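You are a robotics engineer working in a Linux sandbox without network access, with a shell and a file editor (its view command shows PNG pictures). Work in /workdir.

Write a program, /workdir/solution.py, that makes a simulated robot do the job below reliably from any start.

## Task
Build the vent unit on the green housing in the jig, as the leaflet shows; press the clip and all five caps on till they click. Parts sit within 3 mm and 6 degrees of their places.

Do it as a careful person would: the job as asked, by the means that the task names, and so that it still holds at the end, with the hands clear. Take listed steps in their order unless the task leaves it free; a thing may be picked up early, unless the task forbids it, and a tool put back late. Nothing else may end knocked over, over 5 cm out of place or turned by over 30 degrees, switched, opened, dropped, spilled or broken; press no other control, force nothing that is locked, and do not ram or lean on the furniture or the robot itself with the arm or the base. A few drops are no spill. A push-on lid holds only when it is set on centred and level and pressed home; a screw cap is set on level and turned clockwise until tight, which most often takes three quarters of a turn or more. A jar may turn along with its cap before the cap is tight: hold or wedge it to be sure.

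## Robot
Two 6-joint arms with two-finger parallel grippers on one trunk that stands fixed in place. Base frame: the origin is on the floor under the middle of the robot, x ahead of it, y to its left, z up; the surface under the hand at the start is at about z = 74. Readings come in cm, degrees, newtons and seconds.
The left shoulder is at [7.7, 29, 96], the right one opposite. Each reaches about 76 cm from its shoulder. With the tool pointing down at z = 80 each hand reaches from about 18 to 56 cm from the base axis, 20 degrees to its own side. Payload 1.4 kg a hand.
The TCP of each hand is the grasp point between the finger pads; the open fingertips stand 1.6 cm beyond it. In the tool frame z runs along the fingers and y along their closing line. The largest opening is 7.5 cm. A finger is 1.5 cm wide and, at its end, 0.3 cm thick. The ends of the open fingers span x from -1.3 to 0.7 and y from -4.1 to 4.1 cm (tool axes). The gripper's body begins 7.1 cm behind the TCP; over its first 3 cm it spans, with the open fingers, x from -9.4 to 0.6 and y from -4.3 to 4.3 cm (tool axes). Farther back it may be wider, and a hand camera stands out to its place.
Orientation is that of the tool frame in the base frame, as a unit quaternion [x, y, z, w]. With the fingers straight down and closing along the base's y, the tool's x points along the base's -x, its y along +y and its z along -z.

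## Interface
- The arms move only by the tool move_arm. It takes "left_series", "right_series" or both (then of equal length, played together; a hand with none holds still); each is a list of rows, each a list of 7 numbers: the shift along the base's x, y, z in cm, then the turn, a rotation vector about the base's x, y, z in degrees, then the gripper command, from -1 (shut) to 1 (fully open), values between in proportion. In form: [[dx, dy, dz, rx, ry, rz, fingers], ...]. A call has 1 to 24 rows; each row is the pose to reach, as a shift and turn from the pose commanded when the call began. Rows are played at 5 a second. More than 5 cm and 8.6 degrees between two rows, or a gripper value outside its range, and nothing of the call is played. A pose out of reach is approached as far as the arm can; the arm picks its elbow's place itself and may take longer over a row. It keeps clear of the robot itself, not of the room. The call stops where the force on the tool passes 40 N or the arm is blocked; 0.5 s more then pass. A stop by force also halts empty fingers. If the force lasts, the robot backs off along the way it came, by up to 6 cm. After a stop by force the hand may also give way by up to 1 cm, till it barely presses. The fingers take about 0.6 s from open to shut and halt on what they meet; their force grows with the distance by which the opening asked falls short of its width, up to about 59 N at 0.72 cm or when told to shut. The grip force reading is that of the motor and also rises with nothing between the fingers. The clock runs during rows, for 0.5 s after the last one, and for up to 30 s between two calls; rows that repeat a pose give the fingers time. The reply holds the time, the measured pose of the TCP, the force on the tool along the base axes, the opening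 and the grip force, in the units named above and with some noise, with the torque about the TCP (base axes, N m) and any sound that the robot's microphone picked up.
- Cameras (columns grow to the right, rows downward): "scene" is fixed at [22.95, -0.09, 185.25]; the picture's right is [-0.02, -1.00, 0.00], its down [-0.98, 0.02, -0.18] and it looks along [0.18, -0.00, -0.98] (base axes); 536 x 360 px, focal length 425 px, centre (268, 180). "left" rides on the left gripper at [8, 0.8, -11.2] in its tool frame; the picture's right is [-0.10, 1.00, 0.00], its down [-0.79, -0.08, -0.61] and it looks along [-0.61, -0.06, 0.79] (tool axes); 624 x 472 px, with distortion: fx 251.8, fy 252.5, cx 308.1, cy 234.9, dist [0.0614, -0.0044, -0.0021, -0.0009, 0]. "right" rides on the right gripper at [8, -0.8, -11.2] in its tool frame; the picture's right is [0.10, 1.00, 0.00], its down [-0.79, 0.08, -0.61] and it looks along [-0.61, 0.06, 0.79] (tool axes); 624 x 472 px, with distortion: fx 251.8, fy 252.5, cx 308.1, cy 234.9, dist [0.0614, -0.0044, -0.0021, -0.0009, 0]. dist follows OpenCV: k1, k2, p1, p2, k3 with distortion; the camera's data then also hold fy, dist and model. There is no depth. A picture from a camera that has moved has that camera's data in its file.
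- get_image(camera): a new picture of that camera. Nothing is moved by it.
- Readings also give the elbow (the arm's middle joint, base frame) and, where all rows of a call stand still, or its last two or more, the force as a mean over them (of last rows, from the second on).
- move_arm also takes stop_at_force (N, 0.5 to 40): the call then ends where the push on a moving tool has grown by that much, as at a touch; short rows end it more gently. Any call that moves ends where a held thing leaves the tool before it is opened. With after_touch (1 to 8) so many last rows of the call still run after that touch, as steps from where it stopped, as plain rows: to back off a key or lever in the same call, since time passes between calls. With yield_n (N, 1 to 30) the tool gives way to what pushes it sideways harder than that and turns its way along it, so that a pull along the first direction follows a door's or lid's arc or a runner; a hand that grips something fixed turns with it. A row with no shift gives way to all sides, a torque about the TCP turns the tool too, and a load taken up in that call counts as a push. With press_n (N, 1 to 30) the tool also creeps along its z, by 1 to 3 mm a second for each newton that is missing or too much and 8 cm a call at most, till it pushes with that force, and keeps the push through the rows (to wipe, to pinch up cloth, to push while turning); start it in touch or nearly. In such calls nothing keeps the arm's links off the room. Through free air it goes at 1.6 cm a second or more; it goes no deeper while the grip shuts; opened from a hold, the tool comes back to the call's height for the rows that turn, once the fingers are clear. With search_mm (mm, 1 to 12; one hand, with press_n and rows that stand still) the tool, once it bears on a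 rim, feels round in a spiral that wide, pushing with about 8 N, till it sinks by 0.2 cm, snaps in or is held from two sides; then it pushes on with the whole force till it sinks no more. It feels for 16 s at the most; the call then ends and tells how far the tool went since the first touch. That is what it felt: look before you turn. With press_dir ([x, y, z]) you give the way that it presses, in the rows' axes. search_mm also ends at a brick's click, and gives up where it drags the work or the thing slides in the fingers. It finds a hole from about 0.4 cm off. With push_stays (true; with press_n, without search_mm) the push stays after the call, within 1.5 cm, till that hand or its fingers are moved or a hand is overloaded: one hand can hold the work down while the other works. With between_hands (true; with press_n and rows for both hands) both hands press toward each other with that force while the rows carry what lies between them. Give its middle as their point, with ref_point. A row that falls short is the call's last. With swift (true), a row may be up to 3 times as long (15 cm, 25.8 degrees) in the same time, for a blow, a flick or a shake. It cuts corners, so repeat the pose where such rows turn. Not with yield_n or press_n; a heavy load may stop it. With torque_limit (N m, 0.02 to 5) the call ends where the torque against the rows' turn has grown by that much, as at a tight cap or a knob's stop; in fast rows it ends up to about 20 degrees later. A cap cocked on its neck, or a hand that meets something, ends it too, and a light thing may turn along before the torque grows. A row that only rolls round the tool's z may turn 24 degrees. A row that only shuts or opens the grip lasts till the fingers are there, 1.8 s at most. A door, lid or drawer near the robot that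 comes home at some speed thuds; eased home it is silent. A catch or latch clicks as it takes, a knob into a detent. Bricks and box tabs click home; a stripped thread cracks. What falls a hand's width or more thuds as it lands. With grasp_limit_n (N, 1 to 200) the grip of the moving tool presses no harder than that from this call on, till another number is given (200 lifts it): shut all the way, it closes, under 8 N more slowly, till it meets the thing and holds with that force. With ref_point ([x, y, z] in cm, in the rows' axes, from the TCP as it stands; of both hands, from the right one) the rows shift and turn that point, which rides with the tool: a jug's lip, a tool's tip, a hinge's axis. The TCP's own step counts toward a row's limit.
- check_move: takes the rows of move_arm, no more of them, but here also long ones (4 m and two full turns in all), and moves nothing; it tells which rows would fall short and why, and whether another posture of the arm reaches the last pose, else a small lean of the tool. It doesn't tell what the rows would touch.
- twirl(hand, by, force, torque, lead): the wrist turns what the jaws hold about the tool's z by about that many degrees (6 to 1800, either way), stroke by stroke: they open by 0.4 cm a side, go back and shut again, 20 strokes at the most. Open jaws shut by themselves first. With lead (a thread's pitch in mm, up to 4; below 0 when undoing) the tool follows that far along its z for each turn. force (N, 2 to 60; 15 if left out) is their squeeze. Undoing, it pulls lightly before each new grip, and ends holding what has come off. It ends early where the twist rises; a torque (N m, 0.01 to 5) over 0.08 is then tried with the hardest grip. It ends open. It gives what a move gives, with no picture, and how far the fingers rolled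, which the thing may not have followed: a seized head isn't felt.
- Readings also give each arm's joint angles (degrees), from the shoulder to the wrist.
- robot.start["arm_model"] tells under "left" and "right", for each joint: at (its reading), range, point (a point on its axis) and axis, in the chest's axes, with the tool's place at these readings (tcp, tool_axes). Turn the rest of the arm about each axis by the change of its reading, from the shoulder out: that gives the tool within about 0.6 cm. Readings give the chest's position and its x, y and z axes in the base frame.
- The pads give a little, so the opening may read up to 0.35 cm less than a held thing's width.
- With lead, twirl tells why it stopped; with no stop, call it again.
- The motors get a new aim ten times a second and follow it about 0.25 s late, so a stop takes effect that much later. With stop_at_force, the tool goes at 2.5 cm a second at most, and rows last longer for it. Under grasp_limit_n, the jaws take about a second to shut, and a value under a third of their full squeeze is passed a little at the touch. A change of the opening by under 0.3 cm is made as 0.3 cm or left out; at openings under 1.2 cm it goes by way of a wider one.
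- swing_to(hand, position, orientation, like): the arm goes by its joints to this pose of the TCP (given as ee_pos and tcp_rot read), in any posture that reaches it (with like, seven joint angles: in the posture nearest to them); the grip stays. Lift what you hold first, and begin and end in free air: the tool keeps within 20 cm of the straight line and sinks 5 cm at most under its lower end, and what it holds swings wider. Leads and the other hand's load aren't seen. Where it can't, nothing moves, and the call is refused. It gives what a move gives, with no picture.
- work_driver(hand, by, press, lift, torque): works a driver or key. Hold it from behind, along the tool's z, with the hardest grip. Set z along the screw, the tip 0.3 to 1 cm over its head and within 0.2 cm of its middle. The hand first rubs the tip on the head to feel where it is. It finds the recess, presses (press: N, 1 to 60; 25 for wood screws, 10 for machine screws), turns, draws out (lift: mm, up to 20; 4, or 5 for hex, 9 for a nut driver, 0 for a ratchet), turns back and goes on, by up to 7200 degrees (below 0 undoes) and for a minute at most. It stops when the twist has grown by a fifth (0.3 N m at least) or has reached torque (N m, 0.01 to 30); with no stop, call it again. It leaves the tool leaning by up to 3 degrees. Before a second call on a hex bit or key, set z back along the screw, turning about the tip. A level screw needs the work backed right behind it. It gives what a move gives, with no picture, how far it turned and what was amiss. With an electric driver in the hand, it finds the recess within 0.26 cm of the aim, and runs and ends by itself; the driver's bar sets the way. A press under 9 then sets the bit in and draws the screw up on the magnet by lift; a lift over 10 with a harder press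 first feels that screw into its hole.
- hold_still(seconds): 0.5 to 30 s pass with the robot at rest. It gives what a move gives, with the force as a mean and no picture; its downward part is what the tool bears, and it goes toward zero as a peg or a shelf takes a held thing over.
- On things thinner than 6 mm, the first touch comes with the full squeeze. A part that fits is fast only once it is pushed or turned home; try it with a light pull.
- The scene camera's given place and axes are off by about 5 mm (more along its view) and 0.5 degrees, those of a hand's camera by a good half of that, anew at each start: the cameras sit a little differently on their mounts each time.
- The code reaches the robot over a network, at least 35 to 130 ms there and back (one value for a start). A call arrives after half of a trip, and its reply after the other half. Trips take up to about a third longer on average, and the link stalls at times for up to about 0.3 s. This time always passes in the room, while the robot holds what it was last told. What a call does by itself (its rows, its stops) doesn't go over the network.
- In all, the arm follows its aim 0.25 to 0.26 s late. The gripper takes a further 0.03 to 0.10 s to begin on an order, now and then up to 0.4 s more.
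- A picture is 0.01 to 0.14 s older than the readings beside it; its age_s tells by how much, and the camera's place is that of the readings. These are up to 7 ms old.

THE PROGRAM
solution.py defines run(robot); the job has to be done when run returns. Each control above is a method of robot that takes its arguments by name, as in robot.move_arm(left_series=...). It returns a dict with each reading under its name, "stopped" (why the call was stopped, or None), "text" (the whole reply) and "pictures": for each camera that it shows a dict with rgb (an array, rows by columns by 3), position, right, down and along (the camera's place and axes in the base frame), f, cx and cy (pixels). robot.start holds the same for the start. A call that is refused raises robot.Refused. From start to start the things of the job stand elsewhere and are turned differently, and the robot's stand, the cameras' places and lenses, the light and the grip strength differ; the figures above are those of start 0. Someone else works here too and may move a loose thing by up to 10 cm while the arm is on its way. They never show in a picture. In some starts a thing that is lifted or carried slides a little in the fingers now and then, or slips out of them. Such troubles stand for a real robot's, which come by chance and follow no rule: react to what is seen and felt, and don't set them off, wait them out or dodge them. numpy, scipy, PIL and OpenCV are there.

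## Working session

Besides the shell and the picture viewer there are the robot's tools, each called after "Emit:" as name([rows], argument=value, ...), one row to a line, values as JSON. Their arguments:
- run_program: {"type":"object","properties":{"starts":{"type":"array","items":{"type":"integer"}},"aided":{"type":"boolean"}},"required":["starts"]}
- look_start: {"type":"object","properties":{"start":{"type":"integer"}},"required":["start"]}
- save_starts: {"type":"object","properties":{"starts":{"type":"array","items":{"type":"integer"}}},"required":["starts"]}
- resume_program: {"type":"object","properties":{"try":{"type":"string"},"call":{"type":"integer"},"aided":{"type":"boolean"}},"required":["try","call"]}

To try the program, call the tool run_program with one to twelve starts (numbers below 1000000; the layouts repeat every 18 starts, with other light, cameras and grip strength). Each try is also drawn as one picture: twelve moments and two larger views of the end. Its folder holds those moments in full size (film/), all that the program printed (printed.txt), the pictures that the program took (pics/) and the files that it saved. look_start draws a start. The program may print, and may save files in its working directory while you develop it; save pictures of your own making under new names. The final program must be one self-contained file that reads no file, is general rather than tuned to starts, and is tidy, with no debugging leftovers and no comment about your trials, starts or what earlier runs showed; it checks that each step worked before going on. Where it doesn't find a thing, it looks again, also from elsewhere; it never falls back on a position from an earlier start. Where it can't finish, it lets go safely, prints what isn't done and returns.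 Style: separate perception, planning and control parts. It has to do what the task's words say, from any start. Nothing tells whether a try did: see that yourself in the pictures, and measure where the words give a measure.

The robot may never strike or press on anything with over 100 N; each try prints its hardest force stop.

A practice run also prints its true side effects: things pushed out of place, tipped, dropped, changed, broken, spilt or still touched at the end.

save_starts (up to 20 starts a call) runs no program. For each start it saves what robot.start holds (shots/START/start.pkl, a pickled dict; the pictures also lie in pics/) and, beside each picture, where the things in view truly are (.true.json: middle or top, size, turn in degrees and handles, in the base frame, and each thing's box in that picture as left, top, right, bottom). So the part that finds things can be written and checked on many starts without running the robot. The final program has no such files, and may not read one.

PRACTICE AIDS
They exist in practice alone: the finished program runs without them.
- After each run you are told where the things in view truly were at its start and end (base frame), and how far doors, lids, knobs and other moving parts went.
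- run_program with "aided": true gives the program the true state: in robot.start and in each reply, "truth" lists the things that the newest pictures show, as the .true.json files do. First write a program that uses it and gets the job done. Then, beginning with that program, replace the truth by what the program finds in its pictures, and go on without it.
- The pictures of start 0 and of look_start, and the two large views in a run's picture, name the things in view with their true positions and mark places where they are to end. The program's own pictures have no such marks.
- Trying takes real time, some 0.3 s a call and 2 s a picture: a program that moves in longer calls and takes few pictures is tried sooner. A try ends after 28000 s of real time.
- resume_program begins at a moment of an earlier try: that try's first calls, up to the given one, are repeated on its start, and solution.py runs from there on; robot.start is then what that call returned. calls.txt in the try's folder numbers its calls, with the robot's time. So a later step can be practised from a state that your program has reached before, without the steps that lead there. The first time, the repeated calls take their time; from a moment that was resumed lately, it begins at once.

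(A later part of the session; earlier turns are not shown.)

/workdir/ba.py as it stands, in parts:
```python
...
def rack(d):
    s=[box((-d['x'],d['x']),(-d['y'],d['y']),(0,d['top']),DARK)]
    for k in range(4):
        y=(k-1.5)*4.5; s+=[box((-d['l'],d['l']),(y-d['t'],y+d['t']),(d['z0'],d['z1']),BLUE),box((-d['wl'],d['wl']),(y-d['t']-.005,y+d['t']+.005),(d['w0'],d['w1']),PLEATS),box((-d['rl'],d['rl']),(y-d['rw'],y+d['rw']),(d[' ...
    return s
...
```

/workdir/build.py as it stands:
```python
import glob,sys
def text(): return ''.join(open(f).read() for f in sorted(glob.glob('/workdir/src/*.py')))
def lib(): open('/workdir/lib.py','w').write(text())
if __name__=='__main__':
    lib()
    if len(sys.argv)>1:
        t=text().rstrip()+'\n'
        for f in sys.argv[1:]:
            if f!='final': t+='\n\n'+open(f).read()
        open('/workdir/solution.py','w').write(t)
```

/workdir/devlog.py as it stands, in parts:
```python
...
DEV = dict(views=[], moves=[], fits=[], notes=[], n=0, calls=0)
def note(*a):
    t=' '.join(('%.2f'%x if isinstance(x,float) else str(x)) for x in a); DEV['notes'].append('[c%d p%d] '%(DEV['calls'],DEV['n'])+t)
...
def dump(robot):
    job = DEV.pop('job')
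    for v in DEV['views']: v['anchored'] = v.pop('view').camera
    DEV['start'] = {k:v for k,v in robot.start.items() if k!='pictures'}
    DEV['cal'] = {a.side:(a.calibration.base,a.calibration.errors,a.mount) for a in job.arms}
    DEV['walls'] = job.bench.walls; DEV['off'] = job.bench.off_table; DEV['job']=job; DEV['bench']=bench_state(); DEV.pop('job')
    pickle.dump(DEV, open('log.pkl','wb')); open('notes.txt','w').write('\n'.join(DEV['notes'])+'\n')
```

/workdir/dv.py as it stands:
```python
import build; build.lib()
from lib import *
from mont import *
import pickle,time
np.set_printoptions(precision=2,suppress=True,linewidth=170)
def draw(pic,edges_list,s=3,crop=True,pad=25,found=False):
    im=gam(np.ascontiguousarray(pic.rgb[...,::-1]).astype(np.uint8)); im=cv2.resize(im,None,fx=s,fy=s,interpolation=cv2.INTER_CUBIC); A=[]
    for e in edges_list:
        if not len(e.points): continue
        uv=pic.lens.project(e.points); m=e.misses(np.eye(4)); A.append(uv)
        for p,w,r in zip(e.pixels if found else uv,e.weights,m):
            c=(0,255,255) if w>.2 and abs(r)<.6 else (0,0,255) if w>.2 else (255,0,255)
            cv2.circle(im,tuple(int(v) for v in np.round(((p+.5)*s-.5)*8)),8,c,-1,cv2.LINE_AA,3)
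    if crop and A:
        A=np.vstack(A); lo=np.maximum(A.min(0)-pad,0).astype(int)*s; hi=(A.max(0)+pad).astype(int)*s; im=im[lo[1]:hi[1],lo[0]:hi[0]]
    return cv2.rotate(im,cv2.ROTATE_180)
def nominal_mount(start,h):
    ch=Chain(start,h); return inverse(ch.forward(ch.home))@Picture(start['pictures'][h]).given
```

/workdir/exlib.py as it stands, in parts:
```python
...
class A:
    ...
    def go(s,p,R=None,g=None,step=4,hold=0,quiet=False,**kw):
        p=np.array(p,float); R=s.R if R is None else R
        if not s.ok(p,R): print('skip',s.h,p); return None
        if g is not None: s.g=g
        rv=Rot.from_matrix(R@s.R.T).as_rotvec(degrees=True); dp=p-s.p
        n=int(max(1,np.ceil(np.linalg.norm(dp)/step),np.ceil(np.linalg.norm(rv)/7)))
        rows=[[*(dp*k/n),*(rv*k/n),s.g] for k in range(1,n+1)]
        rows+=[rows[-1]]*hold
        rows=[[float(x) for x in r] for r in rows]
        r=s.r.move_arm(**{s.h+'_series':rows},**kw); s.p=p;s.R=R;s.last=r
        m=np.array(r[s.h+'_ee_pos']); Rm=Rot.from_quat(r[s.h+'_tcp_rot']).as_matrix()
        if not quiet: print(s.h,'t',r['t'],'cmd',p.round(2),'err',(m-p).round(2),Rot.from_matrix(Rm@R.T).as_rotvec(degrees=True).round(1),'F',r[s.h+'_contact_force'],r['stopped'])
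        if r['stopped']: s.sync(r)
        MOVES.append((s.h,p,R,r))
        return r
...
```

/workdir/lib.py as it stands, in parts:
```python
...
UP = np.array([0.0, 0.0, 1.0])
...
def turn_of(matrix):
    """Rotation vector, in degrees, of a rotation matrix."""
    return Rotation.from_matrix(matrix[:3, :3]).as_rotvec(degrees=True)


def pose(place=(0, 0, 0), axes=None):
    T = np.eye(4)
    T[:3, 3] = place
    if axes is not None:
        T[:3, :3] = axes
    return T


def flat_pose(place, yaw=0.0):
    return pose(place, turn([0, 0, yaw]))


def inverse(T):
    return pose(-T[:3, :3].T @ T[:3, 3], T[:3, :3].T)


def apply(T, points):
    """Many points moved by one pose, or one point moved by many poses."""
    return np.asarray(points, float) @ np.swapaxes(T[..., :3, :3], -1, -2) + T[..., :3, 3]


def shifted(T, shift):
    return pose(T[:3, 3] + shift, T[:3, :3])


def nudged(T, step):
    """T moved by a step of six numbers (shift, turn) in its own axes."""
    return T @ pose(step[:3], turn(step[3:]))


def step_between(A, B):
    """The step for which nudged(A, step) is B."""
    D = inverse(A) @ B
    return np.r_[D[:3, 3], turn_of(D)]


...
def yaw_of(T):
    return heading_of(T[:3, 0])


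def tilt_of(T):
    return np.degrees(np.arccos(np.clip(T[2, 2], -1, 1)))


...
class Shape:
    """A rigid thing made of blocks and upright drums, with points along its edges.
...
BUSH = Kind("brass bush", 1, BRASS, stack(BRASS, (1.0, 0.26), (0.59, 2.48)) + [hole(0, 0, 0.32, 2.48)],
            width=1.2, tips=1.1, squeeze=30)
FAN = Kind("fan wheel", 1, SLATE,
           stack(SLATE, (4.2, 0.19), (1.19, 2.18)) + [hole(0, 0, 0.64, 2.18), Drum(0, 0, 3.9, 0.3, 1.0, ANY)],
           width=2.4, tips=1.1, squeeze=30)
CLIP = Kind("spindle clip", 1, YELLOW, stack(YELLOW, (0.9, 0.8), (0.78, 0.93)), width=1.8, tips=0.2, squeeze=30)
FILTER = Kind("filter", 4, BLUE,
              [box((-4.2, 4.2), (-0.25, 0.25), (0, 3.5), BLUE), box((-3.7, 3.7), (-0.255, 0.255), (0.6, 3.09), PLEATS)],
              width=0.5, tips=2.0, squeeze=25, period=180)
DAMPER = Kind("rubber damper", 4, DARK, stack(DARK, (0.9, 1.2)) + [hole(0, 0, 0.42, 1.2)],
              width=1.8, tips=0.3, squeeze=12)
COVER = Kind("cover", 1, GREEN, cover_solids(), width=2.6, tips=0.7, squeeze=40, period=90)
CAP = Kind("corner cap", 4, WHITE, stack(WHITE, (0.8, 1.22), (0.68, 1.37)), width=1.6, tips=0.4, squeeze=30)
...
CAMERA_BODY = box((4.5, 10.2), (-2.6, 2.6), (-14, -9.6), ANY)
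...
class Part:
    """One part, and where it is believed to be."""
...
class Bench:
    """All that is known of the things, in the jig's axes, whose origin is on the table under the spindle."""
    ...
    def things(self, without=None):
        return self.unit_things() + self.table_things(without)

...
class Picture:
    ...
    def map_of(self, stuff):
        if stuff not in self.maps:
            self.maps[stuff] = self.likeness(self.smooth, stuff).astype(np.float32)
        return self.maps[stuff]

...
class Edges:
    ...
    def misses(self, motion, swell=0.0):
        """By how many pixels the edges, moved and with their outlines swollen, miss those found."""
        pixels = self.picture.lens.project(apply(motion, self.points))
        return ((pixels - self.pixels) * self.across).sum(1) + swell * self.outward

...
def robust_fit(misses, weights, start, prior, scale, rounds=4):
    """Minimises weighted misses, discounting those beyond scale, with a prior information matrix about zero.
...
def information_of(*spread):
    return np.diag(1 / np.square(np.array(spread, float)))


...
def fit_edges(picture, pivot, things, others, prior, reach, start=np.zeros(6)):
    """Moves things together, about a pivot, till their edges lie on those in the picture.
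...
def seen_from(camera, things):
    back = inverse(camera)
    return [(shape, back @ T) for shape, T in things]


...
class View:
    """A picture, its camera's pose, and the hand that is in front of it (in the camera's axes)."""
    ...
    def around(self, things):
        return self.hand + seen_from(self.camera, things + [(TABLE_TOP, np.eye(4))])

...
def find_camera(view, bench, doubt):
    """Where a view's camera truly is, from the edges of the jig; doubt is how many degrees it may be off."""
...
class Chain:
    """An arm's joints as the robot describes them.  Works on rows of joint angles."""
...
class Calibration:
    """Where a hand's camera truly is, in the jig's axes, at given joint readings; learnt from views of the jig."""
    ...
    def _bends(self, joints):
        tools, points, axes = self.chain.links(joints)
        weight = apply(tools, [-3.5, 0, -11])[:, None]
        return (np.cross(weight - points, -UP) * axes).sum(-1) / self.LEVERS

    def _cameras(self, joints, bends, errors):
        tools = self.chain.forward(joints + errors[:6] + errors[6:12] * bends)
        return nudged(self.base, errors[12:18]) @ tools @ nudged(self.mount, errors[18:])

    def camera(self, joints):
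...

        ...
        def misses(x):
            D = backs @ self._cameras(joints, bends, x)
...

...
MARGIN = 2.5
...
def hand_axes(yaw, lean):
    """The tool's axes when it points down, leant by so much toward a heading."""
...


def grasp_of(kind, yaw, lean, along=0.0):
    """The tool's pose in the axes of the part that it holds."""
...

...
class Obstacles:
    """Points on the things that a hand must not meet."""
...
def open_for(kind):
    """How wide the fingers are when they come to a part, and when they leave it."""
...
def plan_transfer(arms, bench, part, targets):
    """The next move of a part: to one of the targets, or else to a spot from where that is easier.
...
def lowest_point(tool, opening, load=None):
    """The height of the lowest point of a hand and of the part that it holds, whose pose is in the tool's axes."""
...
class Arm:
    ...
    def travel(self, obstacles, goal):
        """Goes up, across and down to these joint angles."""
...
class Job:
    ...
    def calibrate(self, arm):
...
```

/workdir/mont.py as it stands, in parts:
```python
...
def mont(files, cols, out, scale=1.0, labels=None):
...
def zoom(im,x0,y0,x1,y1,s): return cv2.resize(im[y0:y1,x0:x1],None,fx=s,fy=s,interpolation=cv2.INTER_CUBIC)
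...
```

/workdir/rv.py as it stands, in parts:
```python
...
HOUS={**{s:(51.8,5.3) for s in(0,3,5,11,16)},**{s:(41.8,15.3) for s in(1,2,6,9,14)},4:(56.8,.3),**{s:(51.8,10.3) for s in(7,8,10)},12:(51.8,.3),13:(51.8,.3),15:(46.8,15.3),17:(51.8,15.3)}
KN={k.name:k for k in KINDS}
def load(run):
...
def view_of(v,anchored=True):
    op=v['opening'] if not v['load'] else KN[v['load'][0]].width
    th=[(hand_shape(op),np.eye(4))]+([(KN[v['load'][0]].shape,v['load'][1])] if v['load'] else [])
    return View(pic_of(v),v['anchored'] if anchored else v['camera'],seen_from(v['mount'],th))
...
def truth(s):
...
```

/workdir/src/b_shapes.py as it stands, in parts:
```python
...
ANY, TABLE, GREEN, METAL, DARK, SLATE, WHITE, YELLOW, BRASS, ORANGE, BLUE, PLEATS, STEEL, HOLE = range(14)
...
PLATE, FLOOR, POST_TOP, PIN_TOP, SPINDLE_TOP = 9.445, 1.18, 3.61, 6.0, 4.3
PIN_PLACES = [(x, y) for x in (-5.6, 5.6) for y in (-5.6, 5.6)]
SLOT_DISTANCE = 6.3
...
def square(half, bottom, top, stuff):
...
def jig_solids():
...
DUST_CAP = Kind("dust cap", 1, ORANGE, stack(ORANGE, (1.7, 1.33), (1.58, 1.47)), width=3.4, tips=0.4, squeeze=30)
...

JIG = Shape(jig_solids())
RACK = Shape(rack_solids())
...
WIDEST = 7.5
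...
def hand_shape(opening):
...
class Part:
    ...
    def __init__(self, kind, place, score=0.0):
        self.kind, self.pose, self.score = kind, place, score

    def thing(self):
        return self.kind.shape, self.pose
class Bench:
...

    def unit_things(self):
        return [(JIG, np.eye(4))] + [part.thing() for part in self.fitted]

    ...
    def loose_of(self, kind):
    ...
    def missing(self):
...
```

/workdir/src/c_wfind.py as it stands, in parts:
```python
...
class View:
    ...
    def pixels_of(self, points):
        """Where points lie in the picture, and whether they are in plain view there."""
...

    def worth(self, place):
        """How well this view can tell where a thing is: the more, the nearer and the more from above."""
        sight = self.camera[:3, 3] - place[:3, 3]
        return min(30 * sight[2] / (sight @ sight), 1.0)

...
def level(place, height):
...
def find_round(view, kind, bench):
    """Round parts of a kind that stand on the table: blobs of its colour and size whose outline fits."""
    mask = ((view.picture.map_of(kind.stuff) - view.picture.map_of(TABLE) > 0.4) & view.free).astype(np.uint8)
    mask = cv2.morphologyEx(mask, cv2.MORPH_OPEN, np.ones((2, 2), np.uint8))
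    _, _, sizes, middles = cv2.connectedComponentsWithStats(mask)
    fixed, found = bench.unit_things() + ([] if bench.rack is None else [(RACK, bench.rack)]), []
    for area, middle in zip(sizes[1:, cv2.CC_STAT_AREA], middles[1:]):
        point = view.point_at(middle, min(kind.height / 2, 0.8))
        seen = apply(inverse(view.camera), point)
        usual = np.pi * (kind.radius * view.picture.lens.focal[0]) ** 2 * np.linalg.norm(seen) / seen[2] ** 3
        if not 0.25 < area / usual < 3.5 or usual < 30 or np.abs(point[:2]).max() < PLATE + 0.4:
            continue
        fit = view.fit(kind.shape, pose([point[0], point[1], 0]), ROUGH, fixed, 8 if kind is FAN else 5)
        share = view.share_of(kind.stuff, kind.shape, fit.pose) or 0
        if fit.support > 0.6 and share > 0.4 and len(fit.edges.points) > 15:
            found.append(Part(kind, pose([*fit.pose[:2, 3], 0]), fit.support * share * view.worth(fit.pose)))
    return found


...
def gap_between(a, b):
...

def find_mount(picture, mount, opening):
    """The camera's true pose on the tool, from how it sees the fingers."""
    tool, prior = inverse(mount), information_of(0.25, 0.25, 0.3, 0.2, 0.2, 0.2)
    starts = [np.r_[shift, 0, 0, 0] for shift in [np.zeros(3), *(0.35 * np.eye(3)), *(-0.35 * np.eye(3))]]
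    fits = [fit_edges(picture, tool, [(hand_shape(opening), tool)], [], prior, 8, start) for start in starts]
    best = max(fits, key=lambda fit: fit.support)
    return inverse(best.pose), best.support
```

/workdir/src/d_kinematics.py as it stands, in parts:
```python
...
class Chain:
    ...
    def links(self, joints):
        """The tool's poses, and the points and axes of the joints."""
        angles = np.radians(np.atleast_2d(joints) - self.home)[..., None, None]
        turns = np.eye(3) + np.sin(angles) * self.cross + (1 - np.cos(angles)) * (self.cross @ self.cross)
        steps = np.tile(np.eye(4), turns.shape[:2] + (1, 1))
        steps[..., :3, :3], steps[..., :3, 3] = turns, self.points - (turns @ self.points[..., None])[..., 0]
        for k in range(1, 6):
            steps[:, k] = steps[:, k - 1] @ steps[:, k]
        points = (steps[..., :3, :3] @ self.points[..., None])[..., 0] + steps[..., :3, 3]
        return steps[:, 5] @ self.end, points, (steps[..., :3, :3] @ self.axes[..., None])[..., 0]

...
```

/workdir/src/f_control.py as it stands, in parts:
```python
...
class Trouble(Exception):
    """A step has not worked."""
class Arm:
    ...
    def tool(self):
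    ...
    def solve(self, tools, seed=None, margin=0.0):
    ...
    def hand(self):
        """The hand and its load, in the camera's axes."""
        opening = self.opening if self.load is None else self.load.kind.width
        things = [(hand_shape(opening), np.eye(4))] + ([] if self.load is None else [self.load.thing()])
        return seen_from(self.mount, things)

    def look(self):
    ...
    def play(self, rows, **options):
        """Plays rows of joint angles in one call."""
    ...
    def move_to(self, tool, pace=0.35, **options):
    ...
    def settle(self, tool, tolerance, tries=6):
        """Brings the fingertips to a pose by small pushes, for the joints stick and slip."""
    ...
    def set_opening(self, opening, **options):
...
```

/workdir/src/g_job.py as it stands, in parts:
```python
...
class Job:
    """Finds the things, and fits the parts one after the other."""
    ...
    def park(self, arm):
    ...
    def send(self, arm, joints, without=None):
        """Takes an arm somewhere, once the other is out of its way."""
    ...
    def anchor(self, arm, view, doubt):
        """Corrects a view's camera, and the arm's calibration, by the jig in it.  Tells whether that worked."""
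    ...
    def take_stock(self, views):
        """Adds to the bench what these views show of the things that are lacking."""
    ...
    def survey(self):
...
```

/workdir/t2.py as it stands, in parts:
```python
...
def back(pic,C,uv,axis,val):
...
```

```bash
cd /workdir; cat > t10.py <<'E'
from rv import *
from scipy.optimize import least_squares
import os
def observations(runs,side):
    obs=[]
    for run in runs:
        D=load(run); B=Bench()
        for v in D['views']:
            if v['side']!=side: continue
            V=view_of(v); f=find_camera(V,B,3)
            if f.support>.5 and len(f.edges.points)>300: obs.append((v['joints'],f.pose,f.information))
    return Chain(D['start'],side),D['cal'][side],obs
if not os.path.exists('obs.pkl'):
    pickle.dump({'0l':observations(['009_start0','010'],'left'),'0r':observations(['009_start0'],'right'),'6l':observations(['009_start6'],'left'),'6r':observations(['009_start6'],'right')},open('obs.pkl','wb'))
O=pickle.load(open('obs.pkl','rb'))
for key,(ch,(base,err,mount),obs) in O.items():
    cal=Calibration(ch,base,mount); Q=np.array([o[0] for o in obs]); back=np.array([inverse(o[1]) for o in obs]); bends=cal._bends(Q)
    W=np.array([np.linalg.cholesky(np.linalg.inv(np.linalg.inv(o[2])+np.diag(cal.SCATTER))).T for o in obs])
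    def steps(x):
        D=back@cal._cameras(Q+x[24:30]*(Q-ch.home)/57,bends,x[:24]); return np.hstack([D[:,:3,3],Rotation.from_matrix(D[:,:3,:3]).as_rotvec(degrees=True)])
    for name,tilt,gain in(('base',.2,.001),('tilt',3,.001),('gain',.2,2),('both',3,2)):
        S=np.r_[cal.SPREAD,[gain]*6]; S[15:17]=tilt
        r=least_squares(lambda x:np.r_[(W@steps(x)[...,None]).ravel(),x/S],np.r_[err,np.zeros(6)])
        print(key,name,len(obs),'chi2 %.0f'%(2*r.cost),r.x[:6],r.x[7:11],r.x[15:17],r.x[18:24],r.x[24:])
E
python3 t10.py
```

```text
0l base 24 chi2 391 [ 0.04  0.22 -1.58 -5.59 -0.13  0.74] [ 0.83  0.26 -0.8   0.28] [ 0.67 -0.5 ] [ 0.06 -0.39  0.25  0.17 -0.11 -0.11] [-0. -0. -0.  0. -0. -0.]
0l tilt 24 chi2 372 [ 0.04  0.33 -1.62 -5.55 -0.22  0.76] [ 0.75  0.24 -0.81  0.3 ] [ 0.76 -0.57] [ 0.08 -0.38  0.26  0.18 -0.1  -0.11] [-0. -0. -0.  0. -0. -0.]
0l gain 24 chi2 361 [ 0.04  0.46 -1.49 -5.41 -0.23  0.76] [ 1.07 -0.46 -1.12  0.02] [ 0.69 -0.52] [ 0.15 -0.55  0.42  0.12 -0.02 -0.06] [-0.35 -0.59 -0.52 -0.33 -0.67 -0.05]
0l both 24 chi2 340 [ 0.04  0.58 -1.49 -5.36 -0.33  0.79] [ 1.02 -0.52 -1.12  0.04] [ 0.79 -0.6 ] [ 0.18 -0.55  0.44  0.09 -0.   -0.06] [-0.36 -0.62 -0.53 -0.31 -0.76 -0.02]
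0r base 7 chi2 41 [ 0.01 -0.56 -0.04  1.04 -0.9  -4.46] [ 0.98  0.23  0.3  -0.03] [-0.06 -0.3 ] [-0.04 -0.15 -0.03  0.    0.12  0.05] [-0.  0. -0. -0.  0.  0.]
0r tilt 7 chi2 36 [-0.   -0.27  0.05  0.94 -0.93 -4.39] [ 0.97  0.24  0.39 -0.02] [ 0.11 -0.66] [-0.06 -0.11 -0.01  0.07  0.1   0.04] [-0.  0. -0. -0.  0.  0.]
0r gain 7 chi2 37 [ 0.02 -0.24 -0.07  1.24 -0.88 -4.35] [ 0.27  0.24  0.33 -0.  ] [-0.05 -0.28] [-0.04 -0.08 -0.03 -0.02  0.1   0.03] [-0.12  0.62  0.22 -0.08 -0.01  0.14]
0r both 7 chi2 33 [ 0.01  0.01 -0.01  1.25 -0.91 -4.29] [0.31 0.21 0.37 0.  ] [ 0.14 -0.64] [-0.06 -0.06 -0.    0.01  0.07  0.02] [-0.09  0.6   0.23 -0.15 -0.1   0.16]
6l base 8 chi2 35 [-0.07  0.25  0.1   0.51 -1.39 -0.68] [ 0.33 -0.05  0.42  0.03] [ 0.22 -0.61] [ 0.08 -0.01 -0.32 -0.27  0.03  0.01] [ 0.  0.  0. -0. -0. -0.]
6l tilt 8 chi2 17 [-0.09  0.6   0.09  0.4  -1.52 -0.69] [0.44 0.03 0.43 0.12] [ 0.17 -1.12] [ 0.08  0.   -0.3  -0.17  0.06  0.03] [ 0.  0.  0. -0. -0. -0.]
6l gain 8 chi2 32 [-0.07  0.24 -0.15  0.66 -1.33 -0.8 ] [0.11 0.15 0.35 0.01] [ 0.17 -0.6 ] [ 0.01  0.03 -0.33 -0.2   0.    0.01] [ 0.01  0.49  0.28  0.03 -0.12 -0.11]
6l both 8 chi2 14 [-0.1   0.62 -0.14  0.69 -1.39 -0.74] [0.3  0.16 0.3  0.04] [ 0.11 -1.17] [ 0.02  0.03 -0.25 -0.25  0.    0.  ] [ 0.01  0.33  0.2  -0.07 -0.77 -0.02]
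6r base 6 chi2 89 [-0.02 -0.9   0.76 -1.88  1.25 -1.32] [ 1.39 -0.13 -0.24 -0.04] [-0.22 -0.64] [-0.15  0.04  0.04  0.08  0.16  0.15] [ 0.  0. -0.  0.  0.  0.]
6r tilt 6 chi2 65 [-0.05 -0.38  0.9  -2.25  0.69 -1.08] [ 0.9   0.35 -0.04 -0.05] [-0.3 -1.4] [-0.2  -0.02  0.07  0.19  0.1   0.11] [ 0.  0. -0.  0.  0.  0.]
6r gain 6 chi2 71 [-0.02 -1.02  1.23 -1.81  1.53 -1.21] [-0.25  0.36  0.01  0.01] [-0.1  -0.49] [-0.19  0.14  0.02 -0.06  0.22  0.21] [ 0.26  1.32  0.03  0.48 -0.05  0.24]
6r both 6 chi2 54 [-0.06 -0.66  1.14 -1.88  0.76 -0.96] [-0.    0.58  0.23  0.01] [-0.26 -1.36] [-0.21  0.04  0.07  0.07  0.11  0.13] [0.48 0.97 0.29 0.25 0.07 0.27]
```

```bash
cd /workdir; cat > t11.py <<'E'
from rv import *
import json
D=load('009_start0')
T=json.load(open('shots/0/pics/000_scene.true.json'))['things']
nm={'brass bush':BUSH,'fan wheel':FAN,'pleated filter':FILTER,'rubber damper':DAMPER,'slotted vent cover':COVER,'spindle clip':CLIP,'corner cap':CAP}
B=Bench(); B.rack=pose([9,25.95,0])
B.loose=[Part(nm[t['name']],flat_pose([t['centre'][0]-51.8,t['centre'][1]-5.3,1.2 if 'filter' in t['name'] else 0],t['yaw'])) for t in T]
ims=[]
for side in('left','right'):
  ch=Chain(D['start'],side); base,err,mount=D['cal'][side]; cal=Calibration(ch,base,mount); cal.errors=err
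  for v in D['views']:
    if v['side']!=side: continue
    V=view_of(v); fj=find_camera(V,B,3); c0=cal.camera(v['joints'])
    f=fit_edges(V.picture,np.eye(4),seen_from(V.camera,B.things()),V.around([]),information_of(1,1,1,3,3,3),11); c=V.camera@inverse(f.pose)
    f=fit_edges(V.picture,np.eye(4),seen_from(c,B.things()),View(V.picture,c,V.hand).around([]),information_of(1,1,1,3,3,3),5); c=c@inverse(f.pose)
    e=f.edges; L=V.picture.lens; f0,k0,cc=L.focal.copy(),L.k1,L.centre.copy()
    def m(x):
        L.focal=f0*(1+x[6]/100); L.k1=k0+x[7]/100; L.centre=cc+x[8:10]; r=e.misses(nudged(np.eye(4),x[:6])); L.focal=f0; L.k1=k0; L.centre=cc; return r
    x,I=robust_fit(m,e.weights,np.zeros(10),information_of(2,2,2,3,3,3,3,3,3,3),.8)
    print(v['n'],v['joints'].round(),'jig',(fj.pose-c0)[:3,3],turn_of(fj.pose@inverse(c0)),'all %.2f'%f.support,(c-c0)[:3,3],turn_of(c@inverse(c0)),'lens',x[6:],np.sqrt(np.diag(np.linalg.inv(I)))[6:8])
    if v['n'] in(7,8): ims.append(draw(V.picture,[e],2,False))
mont(ims,1,'v/m.png',.9)
E
python3 t11.py
```

```text
1 [31. 23. 76. 63. 90.  2.] jig [ 0.05  0.01 -0.08] [-0.15 -0.09 -0.11] all 0.83 [ 0.17 -0.13 -0.05] [ 0.06  0.09 -0.08] lens [-0.11  0.21 -0.03 -0.98] [0.27 0.09]
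2 [ 34.  38.  72.  55. 103.  31.] jig [-0.05  0.    0.  ] [-0.04 -0.02 -0.04] all 0.82 [-0.   -0.02 -0.03] [ 0.04  0.03 -0.07] lens [ 0.08  0.04 -0.07 -1.03] [0.28 0.1 ]
3 [ 26.  58.  41.  74.  81. -34.] jig [-0.07  0.01 -0.02] [ 0.04 -0.05  0.08] all 0.92 [-0.04 -0.03 -0.04] [0.09 0.03 0.09] lens [-0.54  0.41  0.64 -1.75] [0.37 0.26]
4 [28. 55. 53. 58. 89. -3.] jig [0.06 0.01 0.05] [0.1  0.08 0.02] all 0.88 [ 0.09 -0.05  0.09] [0.29 0.19 0.01] lens [-0.16  0.08 -0.64 -0.44] [0.33 0.17]
5 [18. 37. 62. 62. 89. -2.] jig [ 0.09 -0.28  0.05] [-0.13  0.1  -0.11] all 0.81 [ 0.16 -0.33 -0.01] [-0.12  0.17 -0.15] lens [-0.03 -0.16 -0.5  -0.81] [0.25 0.09]
6 [-6. 27. 77. 57. 90.  1.] jig [-0.12  1.14  0.02] [-1.52 -0.96 -1.39] all 0.83 [ 0.55 -0.6   0.05] [-0.37  0.03 -0.17] lens [ 0.61  0.88 -0.19  1.5 ] [0.59 0.55]
7 [-14.   7.  94.  76.  90.   3.] jig [-0.11 -0.43  0.74] [ 0.53 -0.66  0.07] all 0.84 [ 0.74 -0.21  0.15] [-0.25 -0.26 -0.26] lens [1.48 0.57 0.95 0.62] [0.59 0.44]
8 [33.  9. 92. 77. 89. -5.] jig [-0.54 -0.14 -0.36] [ 0.14 -1.23  0.48] all 0.80 [0.42 0.03 0.07] [ 0.03 -0.17  0.12] lens [0.4  0.42 0.02 0.13] [0.54 0.22]
9 [39. 40. 51. 71. 90.  1.] jig [-0.03  0.05  0.12] [-0.15  0.02 -0.1 ] all 0.76 [-0.1   0.03 -0.12] [-0.04 -0.26 -0.08] lens [ 0.45  0.03 -0.25  0.45] [0.51 0.19]
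10 [ 33.  46.  59.  53.  76. -29.] jig [0.01 0.01 0.02] [-0.04  0.    0.06] all 0.77 [-0.    0.04 -0.  ] [-0.1  -0.06  0.09] lens [ 0.15  0.2   0.21 -0.52] [0.37 0.38]
11 [ 42.  58.  42.  57. 104.  36.] jig [ 0.01  0.01 -0.03] [-0.07  0.03 -0.11] all 0.73 [ 0.02  0.03 -0.07] [-0.1  -0.01 -0.13] lens [ 0.03  0.15  0.29 -0.57] [0.28 0.11]
12 [39. 59. 37. 62. 91.  5.] jig [ 0.01 -0.04 -0.03] [ 0.2  -0.01  0.17] all 0.76 [ 0.01  0.06 -0.01] [0.01 0.02 0.05] lens [ 0.61  0.13 -0.15  1.29] [0.39 0.14]
13 [19. 30. 73. 51. 91.  5.] jig [-0.18  0.05 -0.03] [ 0.42 -0.    0.14] all 0.74 [-0.21  0.1  -0.02] [ 0.34 -0.05  0.1 ] lens [-0.19  0.11  0.64 -1.15] [0.31 0.24]
14 [-6. 20. 88. 46. 92.  6.] jig [ 0.05 -0.01  0.07] [-0.01 -0.02 -0.12] all 0.88 [-0.31  0.24 -0.22] [ 0.58 -0.46 -0.02] lens [-0.83 -0.48 -0.11 -2.6 ] [0.81 0.23]
15 [-16.  15.  85.  79.  91.   7.] jig [ 0.11 -1.66 -0.48] [ 1.92 -0.04  0.5 ] all 0.85 [-0.1   0.09 -0.26] [ 0.73 -0.51 -0.  ] lens [-0.21  0.2   1.85  0.1 ] [0.8  0.54]
16 [37. 20. 78. 80. 91.  5.] jig [-0.01  0.05  0.19] [-0.01 -0.07 -0.41] all 0.78 [-0.12 -0.12 -0.33] [ 0.33 -0.59 -0.23] lens [ 0.16 -0.13 -1.55  0.53] [1.2  0.41]
```

```bash
cd /workdir; python3 - <<'E'
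s=open('/workdir/src/c_wfind.py').read()
s=s.replace('''        if not 0.25 < area / usual < 3.5 or usual < 30 or np.abs(point[:2]).max() < PLATE + 0.4:
            continue
''','''        if not 0.25 < area / usual < 3.5 or usual < 30 or not bench.is_open_table(point):
            continue
''')
s=s.replace('''        if fit.support > 0.6 and share > 0.4 and len(fit.edges.points) > 15:
''','''        if fit.support > 0.6 and share > 0.4 and len(fit.edges.points) > 15 and view.has_table_round(point, kind):
''')
s=s.replace('''    def worth(self''','''    def has_table_round(self, point, kind):
        angles = np.radians(np.arange(0, 360, 15))
        pixels, shown = self.pixels_of((kind.radius + 0.7) * np.c_[np.cos(angles), np.sin(angles), 0 * angles]
                                       + point * [1, 1, 0])
        return (self.picture.map_of(TABLE)[pixels] * shown).sum() > 0.35 * shown.sum()

    def worth(self''')
s=s.replace('''def find_mount(''','''def loosened(information, shift, angle):
    """The information on a pose after it may have changed by so much."""
    return np.linalg.inv(np.linalg.inv(information) + np.diag(np.square([shift] * 3 + [angle] * 3)))


def find_mount(''')
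open('/workdir/src/c_wfind.py','w').write(s)
s=open('/workdir/src/b_shapes.py').read()
s=s.replace('''    def unit_things(self):''','''    def is_open_table(self, point):
        """Whether a point is over the table, and over neither the jig nor the rack."""
        on_rack = self.rack is not None and np.all(np.abs(apply(inverse(self.rack), point))[:2] < RACK.high[:2] + 0.4)
        return np.abs(point[:2]).max() > PLATE + 0.4 and not on_rack

    def unit_things(self):''')
s=s.replace('''        self.kind, self.pose, self.score = kind, place, score
''','''        self.kind, self.pose, self.score = kind, place, score
        self.information = None
''')
s=s.replace('''JIG = Shape(jig_solids())''','''# Where a part goes, and the height of its underside when it first meets what guides it there.
Seat = namedtuple("Seat", "kind pose entry")
SEATS = ([Seat(BUSH, pose([0, 0, FLOOR]), SPINDLE_TOP), Seat(FAN, pose([0, 0, 1.43]), 3.66),
          Seat(CLIP, pose([0, 0, 3.7]), SPINDLE_TOP)]
         + [Seat(FILTER, flat_pose([0, 0, 0], yaw) @ pose([0, SLOT_DISTANCE, FLOOR]), POST_TOP)
            for yaw in (-90, 180, 0, 90)]
         + [Seat(DAMPER, pose([x, y, POST_TOP]), PIN_TOP) for x, y in PIN_PLACES]
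         + [Seat(COVER, pose([0, 0, 4.81]), PIN_TOP)]
         + [Seat(CAP, pose([x, y, 5.07]), PIN_TOP) for x, y in PIN_PLACES]
         + [Seat(DUST_CAP, pose([0, 0, 5.7]), 6.87)])

JIG = Shape(jig_solids())''')
open('/workdir/src/b_shapes.py','w').write(s)
s=open('/workdir/src/f_control.py').read()
s=s.replace('''        opening = self.opening if self.load is None else self.load.kind.width
        things = [(hand_shape(opening), np.eye(4))] + ([] if self.load is None else [self.load.thing()])
''','''        things = [(hand_shape(self.opening), np.eye(4))] + ([] if self.load is None else [self.load.thing()])
''')
open('/workdir/src/f_control.py','w').write(s)
s=open('/workdir/rv.py').read()
s=s.replace("op=v['opening'] if not v['load'] else KN[v['load'][0]].width","op=v['opening']")
open('/workdir/rv.py','w').write(s)
E
cat >> src/g_job.py <<'E'

    # ---- Taking a part

    def measure(self, view, part, prior, reach):
        """Refines the pose of a loose part from a view.  Tells whether the part is there."""
        fit = view.fit(part.kind.shape, part.pose, prior, self.bench.things(part), reach)
        if fit.support < 0.5:
            return False
        part.pose = flat_pose(fit.pose[:3, 3], yaw_of(fit.pose if part.kind.period else part.pose))
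        part.information = fit.information
        return True

    def take(self, arm, part, grasp):
        kind = part.kind
        arm.grip = 2 * open_for(kind)[0] / WIDEST - 1
        self.send(arm, arm.solve(shifted(part.pose @ grasp, 6 * UP), margin=MARGIN)[0])
        view = arm.look()
        p0=part.pose
        if not self.measure(view, part, information_of(0.8, 0.8, 0.25, 0.3, 0.3, 3), 16):
            raise Trouble("the %s isn't where it was" % kind.name)
        p1=part.pose
        arm.move_to(shifted(part.pose @ grasp, 0.7 * UP))
        if not self.measure(arm.look(), part, loosened(part.information, 0.04, 0.2), 8):
            raise Trouble("the %s isn't where it was" % kind.name)
        arm.move_to(part.pose @ grasp)
        arm.settle(part.pose @ grasp, 0.15, 3)
        held = inverse(arm.tool()) @ part.pose
        e=(arm.tool()-part.pose@grasp)[:3,3]
        arm.set_opening(0, grasp_limit_n=kind.squeeze)
        note('take',kind.name,arm.side,'lean %.0f'%(180-tilt_of(grasp)),(p1-p0)[:3,3],(part.pose-p1)[:3,3],'z %.2f'%part.pose[2,3],'err',e,'open',arm.opening)
        if abs(arm.opening - kind.width) > 0.45:
            raise Trouble("the fingers have missed the %s" % kind.name)
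        held[1, 3] = 0
        self.bench.loose.remove(part)
        arm.load = Part(kind, held)
        arm.load.information = loosened(part.information, 0.05, 1.0)

    # ---- Fitting a part

    def measure_load(self, arm, view):
        load = arm.load
        seen = inverse(arm.mount) @ load.pose
        others = view.hand[:1] + View(view.picture, view.camera, []).around(self.bench.things())
        fit = fit_edges(view.picture, seen, [(load.kind.shape, seen)], others, load.information, 8)
        note('  load %.2f'%fit.support,len(fit.edges.points),step_between(seen,fit.pose))
        if fit.support > 0.5:
            load.pose = arm.mount @ fit.pose
            view.hand = arm.hand()
        return fit.support > 0.5

    def sight(self, arm):
        view = arm.look()
        c=view.camera
        ok=self.anchor(arm, view, 1)
        note('  anchor',ok,(view.camera-c)[:3,3],turn_of(view.camera@inverse(c)))
        self.measure_load(arm, view)

    def put(self, arm, seat, place):
        load = arm.load

        def at(height):
            return shifted(place, (height - place[2, 3]) * UP) @ inverse(load.pose)

        def where():
            P=arm.tool() @ load.pose
            return np.r_[(P-place)[:2,3],P[2,3],turn_of(P@inverse(place))]

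        self.send(arm, arm.solve(at(seat.entry + 1.5), margin=1)[0])
        self.sight(arm)
        arm.move_to(at(seat.entry + 0.35))
        arm.settle(at(seat.entry + 0.35), 0.08)
        self.sight(arm)
        arm.settle(at(seat.entry + 0.35), 0.06)
        note('  hover',where())
        r=arm.move_to(at(seat.entry - 0.9),0.15)
        note('  dip',where(),r[arm.side+'_contact_force'])
        if where()[2] > seat.entry - 0.35:
            arm.look()
            r=arm.play([arm.aim]*3,press_n=12 if seat.kind not in (CLIP,CAP,DUST_CAP) else 25,search_mm=4,press_dir=[0,0,-1])
            note('  search',where(),r[arm.side+'_contact_force'])
        if seat.kind is DAMPER:
            arm.move_to(at(4.6),0.2)
        else:
            for deeper in (0.3, 1.0, 1.7) if seat.kind in (CLIP,CAP,DUST_CAP) else (0.3,):
                r=arm.move_to(at(place[2,3]-deeper),0.2)
                note('  down',where(),r[arm.side+'_contact_force'],arm.opening)
                if 'click' in r['text']: break
        self.sight(arm)
        arm.aim=arm.aim; arm.play([arm.joints]*2)
        arm.set_opening(open_for(seat.kind)[1])
        arm.load = None
        arm.move_to(shifted(arm.tool(), 4 * UP))
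        view = arm.look()
        self.anchor(arm, view, 1)
        fit = view.fit(seat.kind.shape, place, information_of(0.1, 0.1, 0.5, 3, 3, 1), self.bench.things(), 8)
        note('  fitted %.2f'%fit.support,step_between(place,fit.pose))
        self.bench.fitted.append(Part(seat.kind, place))

    def fit_part(self, seat):
        part = min(self.bench.loose_of(seat.kind), key=lambda part: gap_between(part.pose, seat.pose))
        while True:
            target=shifted(seat.pose,UP*(seat.kind is DAMPER))
            transfer, index = plan_transfer(self.arms, self.bench, part, [target])
            if transfer is None:
                raise Trouble("no arm reaches")
            arm = transfer.arm
            note(seat.kind.name,'cost %.1f'%transfer.cost,index,transfer.place[:3,3])
            self.take(arm, part, transfer.grasp)
            if index is not None:
                return self.put(arm, seat, shifted(transfer.place,-UP*(seat.kind is DAMPER)))
            self.send(arm, arm.solve(shifted(transfer.place @ inverse(arm.load.pose),2*UP), margin=1)[0])
            arm.move_to(shifted(transfer.place @ inverse(arm.load.pose),-0.1*UP))
            part.pose=level(arm.tool()@arm.load.pose,0)
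            arm.set_opening(open_for(seat.kind)[1])
            arm.load=None
            self.bench.loose.append(part)
E
cat > x_job.py <<'E'
def run(robot):
    job=Job(robot)
    try:
        job.survey()
        note('missing',[k.name for k in job.bench.missing()])
        for seat in SEATS:
            try: job.fit_part(seat)
            except Trouble as e:
                note('TROUBLE',e)
                if 'no arm' not in str(e): break
        job.park(job.active)
    except Exception:
        import traceback; traceback.print_exc()
    dump(robot)
E
python3 build.py devlog.py x_job.py
cat > t12.py <<'E'
from rv import *
class FakeArm(Arm):
    def __init__(s,D,side):
        s.side=side; s.chain=Chain(D['start'],side); base,err,s.mount=D['cal'][side]; s.calibration=Calibration(s.chain,base,s.mount); s.calibration.errors=err; s.correction=np.eye(4); s.joints=s.aim=s.chain.home; s.opening=7.5; s.load=None
if __name__=='__main__':
  for run in sys.argv[1:]:
    D=load(run); B=Bench(); B.walls=D['walls']; B.off_table=D['off']; J=Job.__new__(Job); J.bench=B; J.take_stock([view_of(v) for v in D['views'][:16]]); print(B.missing())
    arms=[FakeArm(D,s) for s in('left','right')]
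    for seat in SEATS:
        part=min(B.loose_of(seat.kind), key=lambda part: gap_between(part.pose, seat.pose))
        for k in range(3):
            t=time.time(); tr,i=plan_transfer(arms,B,part,[shifted(seat.pose,UP*(seat.kind is DAMPER))])
            if tr is None: print(seat.kind.name,'NONE',part.pose[:2,3],seat.pose[:2,3]); break
            print(seat.kind.name,part.pose[:2,3],tr.place[:2,3],tr.arm.side,'cost %.1f lean %.0f'%(tr.cost,180-tilt_of(tr.grasp)),i,tr.arm.solve(part.pose@tr.grasp)[0].round(),tr.arm.solve(tr.place@tr.grasp)[0].round(),'%.1fs'%(time.time()-t))
            if i is not None: break
            part.pose=tr.place
        B.loose.remove(part); B.fitted.append(Part(seat.kind,seat.pose))
E
python3 t12.py 009_start0 009_start6
```

```text
[]Traceback (most recent call last):
  File "/workdir/t12.py", line 12, in <module>
    t=time.time(); tr,i=plan_transfer(arms,B,part,[shifted(seat.pose,UP*(seat.kind is DAMPER))])
                        ~~~~~~~~~~~~~^^^^^^^^^^^^^^^^^^^^^^^^^^^^^^^^^^^^^^^^^^^^^^^^^^^^^^^^^^^
  File "/workdir/lib.py", line 1105, in plan_transfer
    picks = {arm: pick_efforts(arm, kind, part.pose, obstacles) for arm in arms}
                  ~~~~~~~~~~~~^^^^^^^^^^^^^^^^^^^^^^^^^^^^^^^^^
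  File "/workdir/lib.py", line 1074, in pick_efforts
    return effort(arm, place @ grasps_of(kind)[0], obstacles, open_for(kind)[0])
  File "/workdir/lib.py", line 1059, in effort
    joints, misses = arm.solve(np.array([flat[tried], flat[tried] + pose(3 * UP) - np.eye(4)]), margin=MARGIN)
                     ~~~~~~~~~^^^^^^^^^^^^^^^^^^^^^^^^^^^^^^^^^^^^^^^^^^^^^^^^^^^^^^^^^^^^^^^^^^^^^^^^^^^^^^^^
  File "/workdir/lib.py", line 1236, in solve
    return self.calibration.solve(inverse(self.correction) @ tools @ self.mount, seed, margin)
           ~~~~~~~~~~~~~~~~~~~~~~^^^^^^^^^^^^^^^^^^^^^^^^^^^^^^^^^^^^^^^^^^^^^^^^^^^^^^^^^^^^^
  File "/workdir/lib.py", line 972, in solve
    return joints - self.errors[6:12] * self._bends(joints).reshape(joints.shape), misses
                                        ~~~~~~~~~~~^^^^^^^^
  File "/workdir/lib.py", line 957, in _bends
    tools, points, axes = self.chain.links(joints)
                          ~~~~~~~~~~~~~~~~^^^^^^^^
  File "/workdir/lib.py", line 901, in links
    steps[..., :3, :3], steps[..., :3, 3] = turns, self.points - (turns @ self.points[..., None])[..., 0]
    ~~~~~^^^^^^^^^^^^^
ValueError: could not broadcast input array from shape (2,177,6,3,3) into shape (2,177,3,3)
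```

```bash
cd /workdir; sed -i 's/angles = np.radians(np.atleast_2d(joints) - self.home)/angles = np.radians(np.reshape(joints, (-1, 6)) - self.home)/' src/d_kinematics.py; python3 t12.py 009_start0 009_start6
```

```text
[]
brass bush [-16.87   3.69] [0. 0.] left cost 2.8 lean 21 0 [ 33.  31. 119.  16.  87.  -8.] [27. 62. 57. 46. 88. -4.] 0.3s
fan wheel [ 13.31 -20.81] [0. 0.] right cost 4.4 lean 28 0 [14. 75. 34. 41. 93.  8.] [38. 62. 57. 31. 90.  2.] 0.3s
spindle clip NONE [13.95 -0.78] [0. 0.]
filter NONE [ 8.53 20.04] [6.3 0. ]
filter [ 8.52 24.54] [-0.  -6.3] left cost 4.2 lean 21 0 [ 1. 66. 47. 52. 90. -1.] [ 35.  72.  35.  62. 101.  32.] 0.1s
filter [ 8.51 29.04] [0.  6.3] left cost 3.4 lean 21 0 [-4. 67. 45. 53. 88. -5.] [23. 52. 75. 40. 97. 20.] 0.1s
filter [ 8.51 33.54] [-6.3  0. ] left cost 4.2 lean 21 0 [-9. 70. 39. 56. 86. -9.] [ 26.  52.  73.  52.  70. -63.] 0.1s
rubber damper [ -7.88 -14.99] [-5.6 -5.6] right cost 2.6 lean 14 0 [29. 44. 95. 26. 95. 22.] [37. 54. 64. 46. 90.  1.] 0.3s
rubber damper [  1.2  -26.02] [-5.6  5.6] right cost 3.7 lean 28 0 [ 12.  43. 100.   7.  91.   6.] [45. 59. 58. 34. 89.  0.] 0.3s
rubber damper [-13.6  -34.14] [ 5.6 -5.6] right cost 5.3 lean 28 0 [ -6.  29. 125.  23.  63. -81.] [30. 66. 45. 40. 91.  5.] 0.3s
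rubber damper NONE [-18.53 -35.44] [5.6 5.6]
cover [-10.25  31.04] [0. 0.] left cost 2.7 lean 21 0 [ -9.  33. 116.  16.  91.   4.] [ 27.  60.  52.  53.  84. -14.] 0.4s
corner cap [-15.48  -1.62] [-5.6 -5.6] right cost 2.1 lean 7 0 [48. 55. 74. 43. 91.  3.] [37. 65. 43. 64. 90.  1.] 0.4s
corner cap [ -3.01 -17.65] [-5.6  5.6] right cost 4.1 lean 28 0 [ 23.  40. 105.   5.  92.   7.] [46. 58. 57. 35. 94. 10.] 0.3s
corner cap [ -4.11 -27.1 ] [ 5.6 -5.6] right cost 4.3 lean 28 0 [ 12.  35. 116.  -0.  91.   6.] [30. 66. 43. 42. 86. -5.] 0.3s
corner cap [ -3.27 -52.36] [-18.   0.] right cost 1.3 lean 7 None [-21.  55.  73.  44.  88. -16.] [52. 54. 76. 42. 91.  7.] 1.3s
corner cap [-18.   0.] [5.6 5.6] left cost 4.2 lean 28 0 [ 38.  30. 124.   3.  88.  -3.] [20. 60. 55. 43. 89. -2.] 0.3s
dust cap [-15.16 -19.54] [0. 0.] left cost 5.1 lean 28 0 [ 49.  66.  55.  48.  68. -48.] [27. 51. 70. 37. 88. -4.] 0.3s
[]
brass bush [  9.64 -19.11] [0. 0.] left cost 3.0 lean 21 0 [37. 70. 43. 45. 90. -2.] [ 22.  30. 116.  13.  88.  -6.] 0.3s
fan wheel [ -9.54 -20.1 ] [0. 0.] left cost 1.2 lean 0 0 [53. 58. 67. 54. 91.  4.] [23. 46. 86. 47. 91.  3.] 0.3s
spindle clip [-10.48 -42.52] [0. 0.] right cost 5.3 lean 28 0 [  5.  13. 156. -15.  86.  -3.] [52. 63. 52. 38. 94. 12.] 0.3s
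filter [ 8.68 19.7 ] [6.3 0. ] left cost 3.3 lean 14 0 [-6. 42. 91. 33. 89. -5.] [ 18.  46.  84.  45.  78. -71.] 0.1s
filter [ 8.68 24.2 ] [-0.  -6.3] left cost 2.4 lean 14 0 [-12.  44.  88.  34.  88. -11.] [ 32.  37. 101.  30.  98.  32.] 0.1s
filter [ 8.69 28.7 ] [0.  6.3] left cost 1.8 lean 7 0 [-17.  53.  71.  49.  89. -16.] [ 14.  33. 107.  33.  93.  14.] 0.1s
filter [ 8.69 33.2 ] [-6.3  0. ] left cost 2.5 lean 7 0 [-21.  61.  56.  56.  88. -20.] [ 30.  27. 116.  32.  85. -59.] 0.1s
rubber damper [-15.76  -1.47] [-5.6 -5.6] left cost 2.2 lean 0 0 [ 32.  25. 132.  23.  91.  52.] [ 36.  39.  94.  47.  91. -13.] 0.3s
rubber damper [-13.91 -28.19] [-5.6  5.6] left cost 2.1 lean 7 0 [64. 62. 59. 51. 91.  4.] [ 14.  24. 117.  34.  96.  45.] 0.3s
rubber damper [  3.33 -31.19] [ 5.6 -5.6] right cost 3.7 lean 28 0 [ 19.  35. 115.   3.  88.   1.] [43. 61. 53. 38. 90.  4.] 0.3s
rubber damper [ -6.05 -30.75] [5.6 5.6] left cost 2.6 lean 14 0 [58. 74. 36. 55. 93.  8.] [ 13.  39.  93.  35.  87. -16.] 0.3s
cover [-7.79 21.65] [0. 0.] left cost 1.2 lean 0 0 [-14.  32. 118.  30.  91.   6.] [23. 43. 84. 52. 91.  3.] 0.3s
corner cap [-11.44 -12.63] [-5.6 -5.6] left cost 1.6 lean 0 0 [48. 45. 95. 40. 91.  9.] [34. 39. 93. 48. 91.  5.] 0.4s
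corner cap [ 11.29 -13.16] [-5.6  5.6] right cost 6.8 lean 40 0 [36. 56. 80.  6. 98. 14.] [60. 53. 72. 16. 94.  9.] 0.3s
corner cap [ -1.72 -31.78] [ 5.6 -5.6] left cost 3.5 lean 21 0 [55. 76. 34. 49. 92.  5.] [27. 39. 91. 28. 89. -3.] 0.3s
corner cap [  1.32 -46.97] [-18. -21.] right cost 1.0 lean 0 None [-2. 48. 89. 44. 89. -1.] [ 52.  34. 114.  32.  88.   3.] 1.4s
corner cap [-18. -21.] [5.6 5.6] left cost 1.6 lean 0 0 [64. 51. 83. 46. 91.  4.] [12. 52. 69. 59. 91. 12.] 0.3s
dust cap [ 15.82 -30.54] [0. 0.] right cost 3.9 lean 28 0 [15. 57. 73. 23. 86. -3.] [51. 61. 51. 41. 89.  2.] 0.3s
```

```bash
cd /workdir; cat > t13.py <<'E'
from rv import *
st=pickle.load(open('shots/0/start.pkl','rb')); ch=Chain(st,'right'); print(ch.points,ch.end[:3,3],ch.limits,ch.straight)
for lean in (0,20,30,40,45,50,55,60,70):
    r=np.arange(45,80,.1); T=np.array([pose([6+x,-30,74])@grasp_of(CLIP,0,lean) for x in r]); 
    print(lean,[round(r[ch.solve(T,margin=m)[1]<.03].max(),1) for m in(.6,2.5)],'cam %.1f'%(apply(grasp_of(CLIP,0,lean),CAMERA_BODY.corners)[:,2].min()))
for s in range(18):
    o=[]
    for n,p in truth(s):
        b=p+HOUS[s]; d=min(np.hypot(b[0]-6,b[1]-30),np.hypot(b[0]-6,b[1]+30))
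        if d>58.5 or d<25 or (p[0]>9 and abs(p[1])<16): o.append('%s (%.0f,%.0f) r%.1f'%(n.split()[-1],*p,d))
    print(s,HOUS[s],len(truth(s)),o)
E
python3 t13.py
python3 -c "
from mont import *
import glob
ims=[zoom(cv2.imread('shots/%d/pics/000_scene.png'%s),0,0,536,360,1) for s in range(18)]
mont(ims,5,'v/m.png',.6)"
```

```text
[[  5.98 -30.    91.92]
 [  7.88 -29.36  96.01]
 [ 15.09 -26.96 121.29]
 [ 39.   -18.97 120.78]
 [ 42.77 -17.71 113.39]
 [ 39.04 -18.98 109.85]] [ 34.69 -18.99  96.73] [[-148.  -88.    2.  -88.    2. -118.]
 [ 173.  118.  175.   88.  178.  118.]] 13.768102579485785
0 [np.float64(49.1), np.float64(49.0)] cam 11.4
20 [np.float64(57.9), np.float64(57.9)] cam 7.4
30 [np.float64(62.3), np.float64(62.3)] cam 5.1
40 [np.float64(66.5), np.float64(66.4)] cam 2.6
45 [np.float64(68.4), np.float64(68.4)] cam 1.3
50 [np.float64(70.2), np.float64(70.1)] cam -0.0
55 [np.float64(71.8), np.float64(71.7)] cam -1.3
60 [np.float64(73.2), np.float64(73.1)] cam -2.6
70 [np.float64(75.3), np.float64(75.3)] cam -5.0
0 (51.8, 5.3) 16 ['wheel (13,-20) r60.8', 'clip (14,-1) r64.8']
1 (41.8, 15.3) 16 ['bush (-14,6) r23.2', 'clip (-19,11) r16.8']
2 (41.8, 15.3) 16 ['clip (16,0) r53.5']
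3 (51.8, 5.3) 16 ['damper (12,-10) r63.7']
4 (56.8, 0.3) 16 ['filter (9,33) r59.9', 'filter (9,28) r59.8', 'filter (9,24) r60.1', 'filter (9,19) r60.7', 'cap (16,-20) r67.8']
5 (51.8, 5.3) 16 []
6 (41.8, 15.3) 16 ['cap (11,-13) r54.7']
7 (51.8, 10.3) 16 ['damper (14,-37) r59.9']
8 (51.8, 10.3) 16 ['clip (9,13) r55.5']
9 (41.8, 15.3) 16 ['damper (-15,1) r24.7', 'damper (27,-28) r65.4']
10 (51.8, 10.3) 16 ['wheel (12,-19) r62.0']
11 (51.8, 5.3) 16 ['wheel (16,-20) r63.9', 'cap (17,-38) r62.9']
12 (51.8, 0.3) 16 ['clip (13,11) r62.0']
13 (51.8, 0.3) 16 ['wheel (12,-23) r58.7']
14 (41.8, 15.3) 16 ['clip (-14,-45) r21.9']
15 (46.8, 15.3) 16 ['damper (15,-11) r61.0', 'damper (19,-25) r63.2']
16 (51.8, 5.3) 16 ['wheel (11,-18) r59.4', 'clip (26,-36) r71.3']
17 (51.8, 15.3) 16 ['cap (15,-21) r65.5']
```

```bash
cd /workdir; cat > x_cam.py <<'E'
def run(robot):
    job=Job(robot); L,arm=job.arms
    job.calibrate(L); job.calibrate(arm)
    for lean in (45,55,65,75):
        g=pose([11,-40,0])@grasp_of(CLIP,0,lean)
        low=lowest_point(g,7.5); h=max(1.5-low,1.5)
        job.send(arm,arm.solve(shifted(g,h*UP))[0])
        o=[]
        for k in range(16):
            h-=0.5; r=arm.move_to(shifted(g,h*UP),0.1); T=arm.tool()
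            lag=(T-g)[2,3]-h
            o.append('%.1f/%.1f/%.0f'%(apply(T,CAMERA_BODY.corners)[:,2].min(),apply(T,[.54,0,1.6])[2],r['right_contact_force'][2]))
            if lag>0.8 or r['stopped']: break
        print(lean,' '.join(o)); arm.look()
        arm.move_to(shifted(g,8*UP))
    # pictures of the right hand from the left
    for yaw in (45,90,0):
        T=pose([-16,-14,14],hand_axes(yaw,0)); arm.travel(Obstacles(job.bench),arm.solve(T)[0])
        if yaw==45:
            V=pose([-18,5,21],hand_axes(-68,30)); L.travel(Obstacles(job.bench),L.solve(V)[0])
        L.look(); DEV['views'][-1]['other']=arm.tool(),arm.mount
    dump(robot)
E
python3 build.py devlog.py x_cam.py
```

```text
(no output)
```

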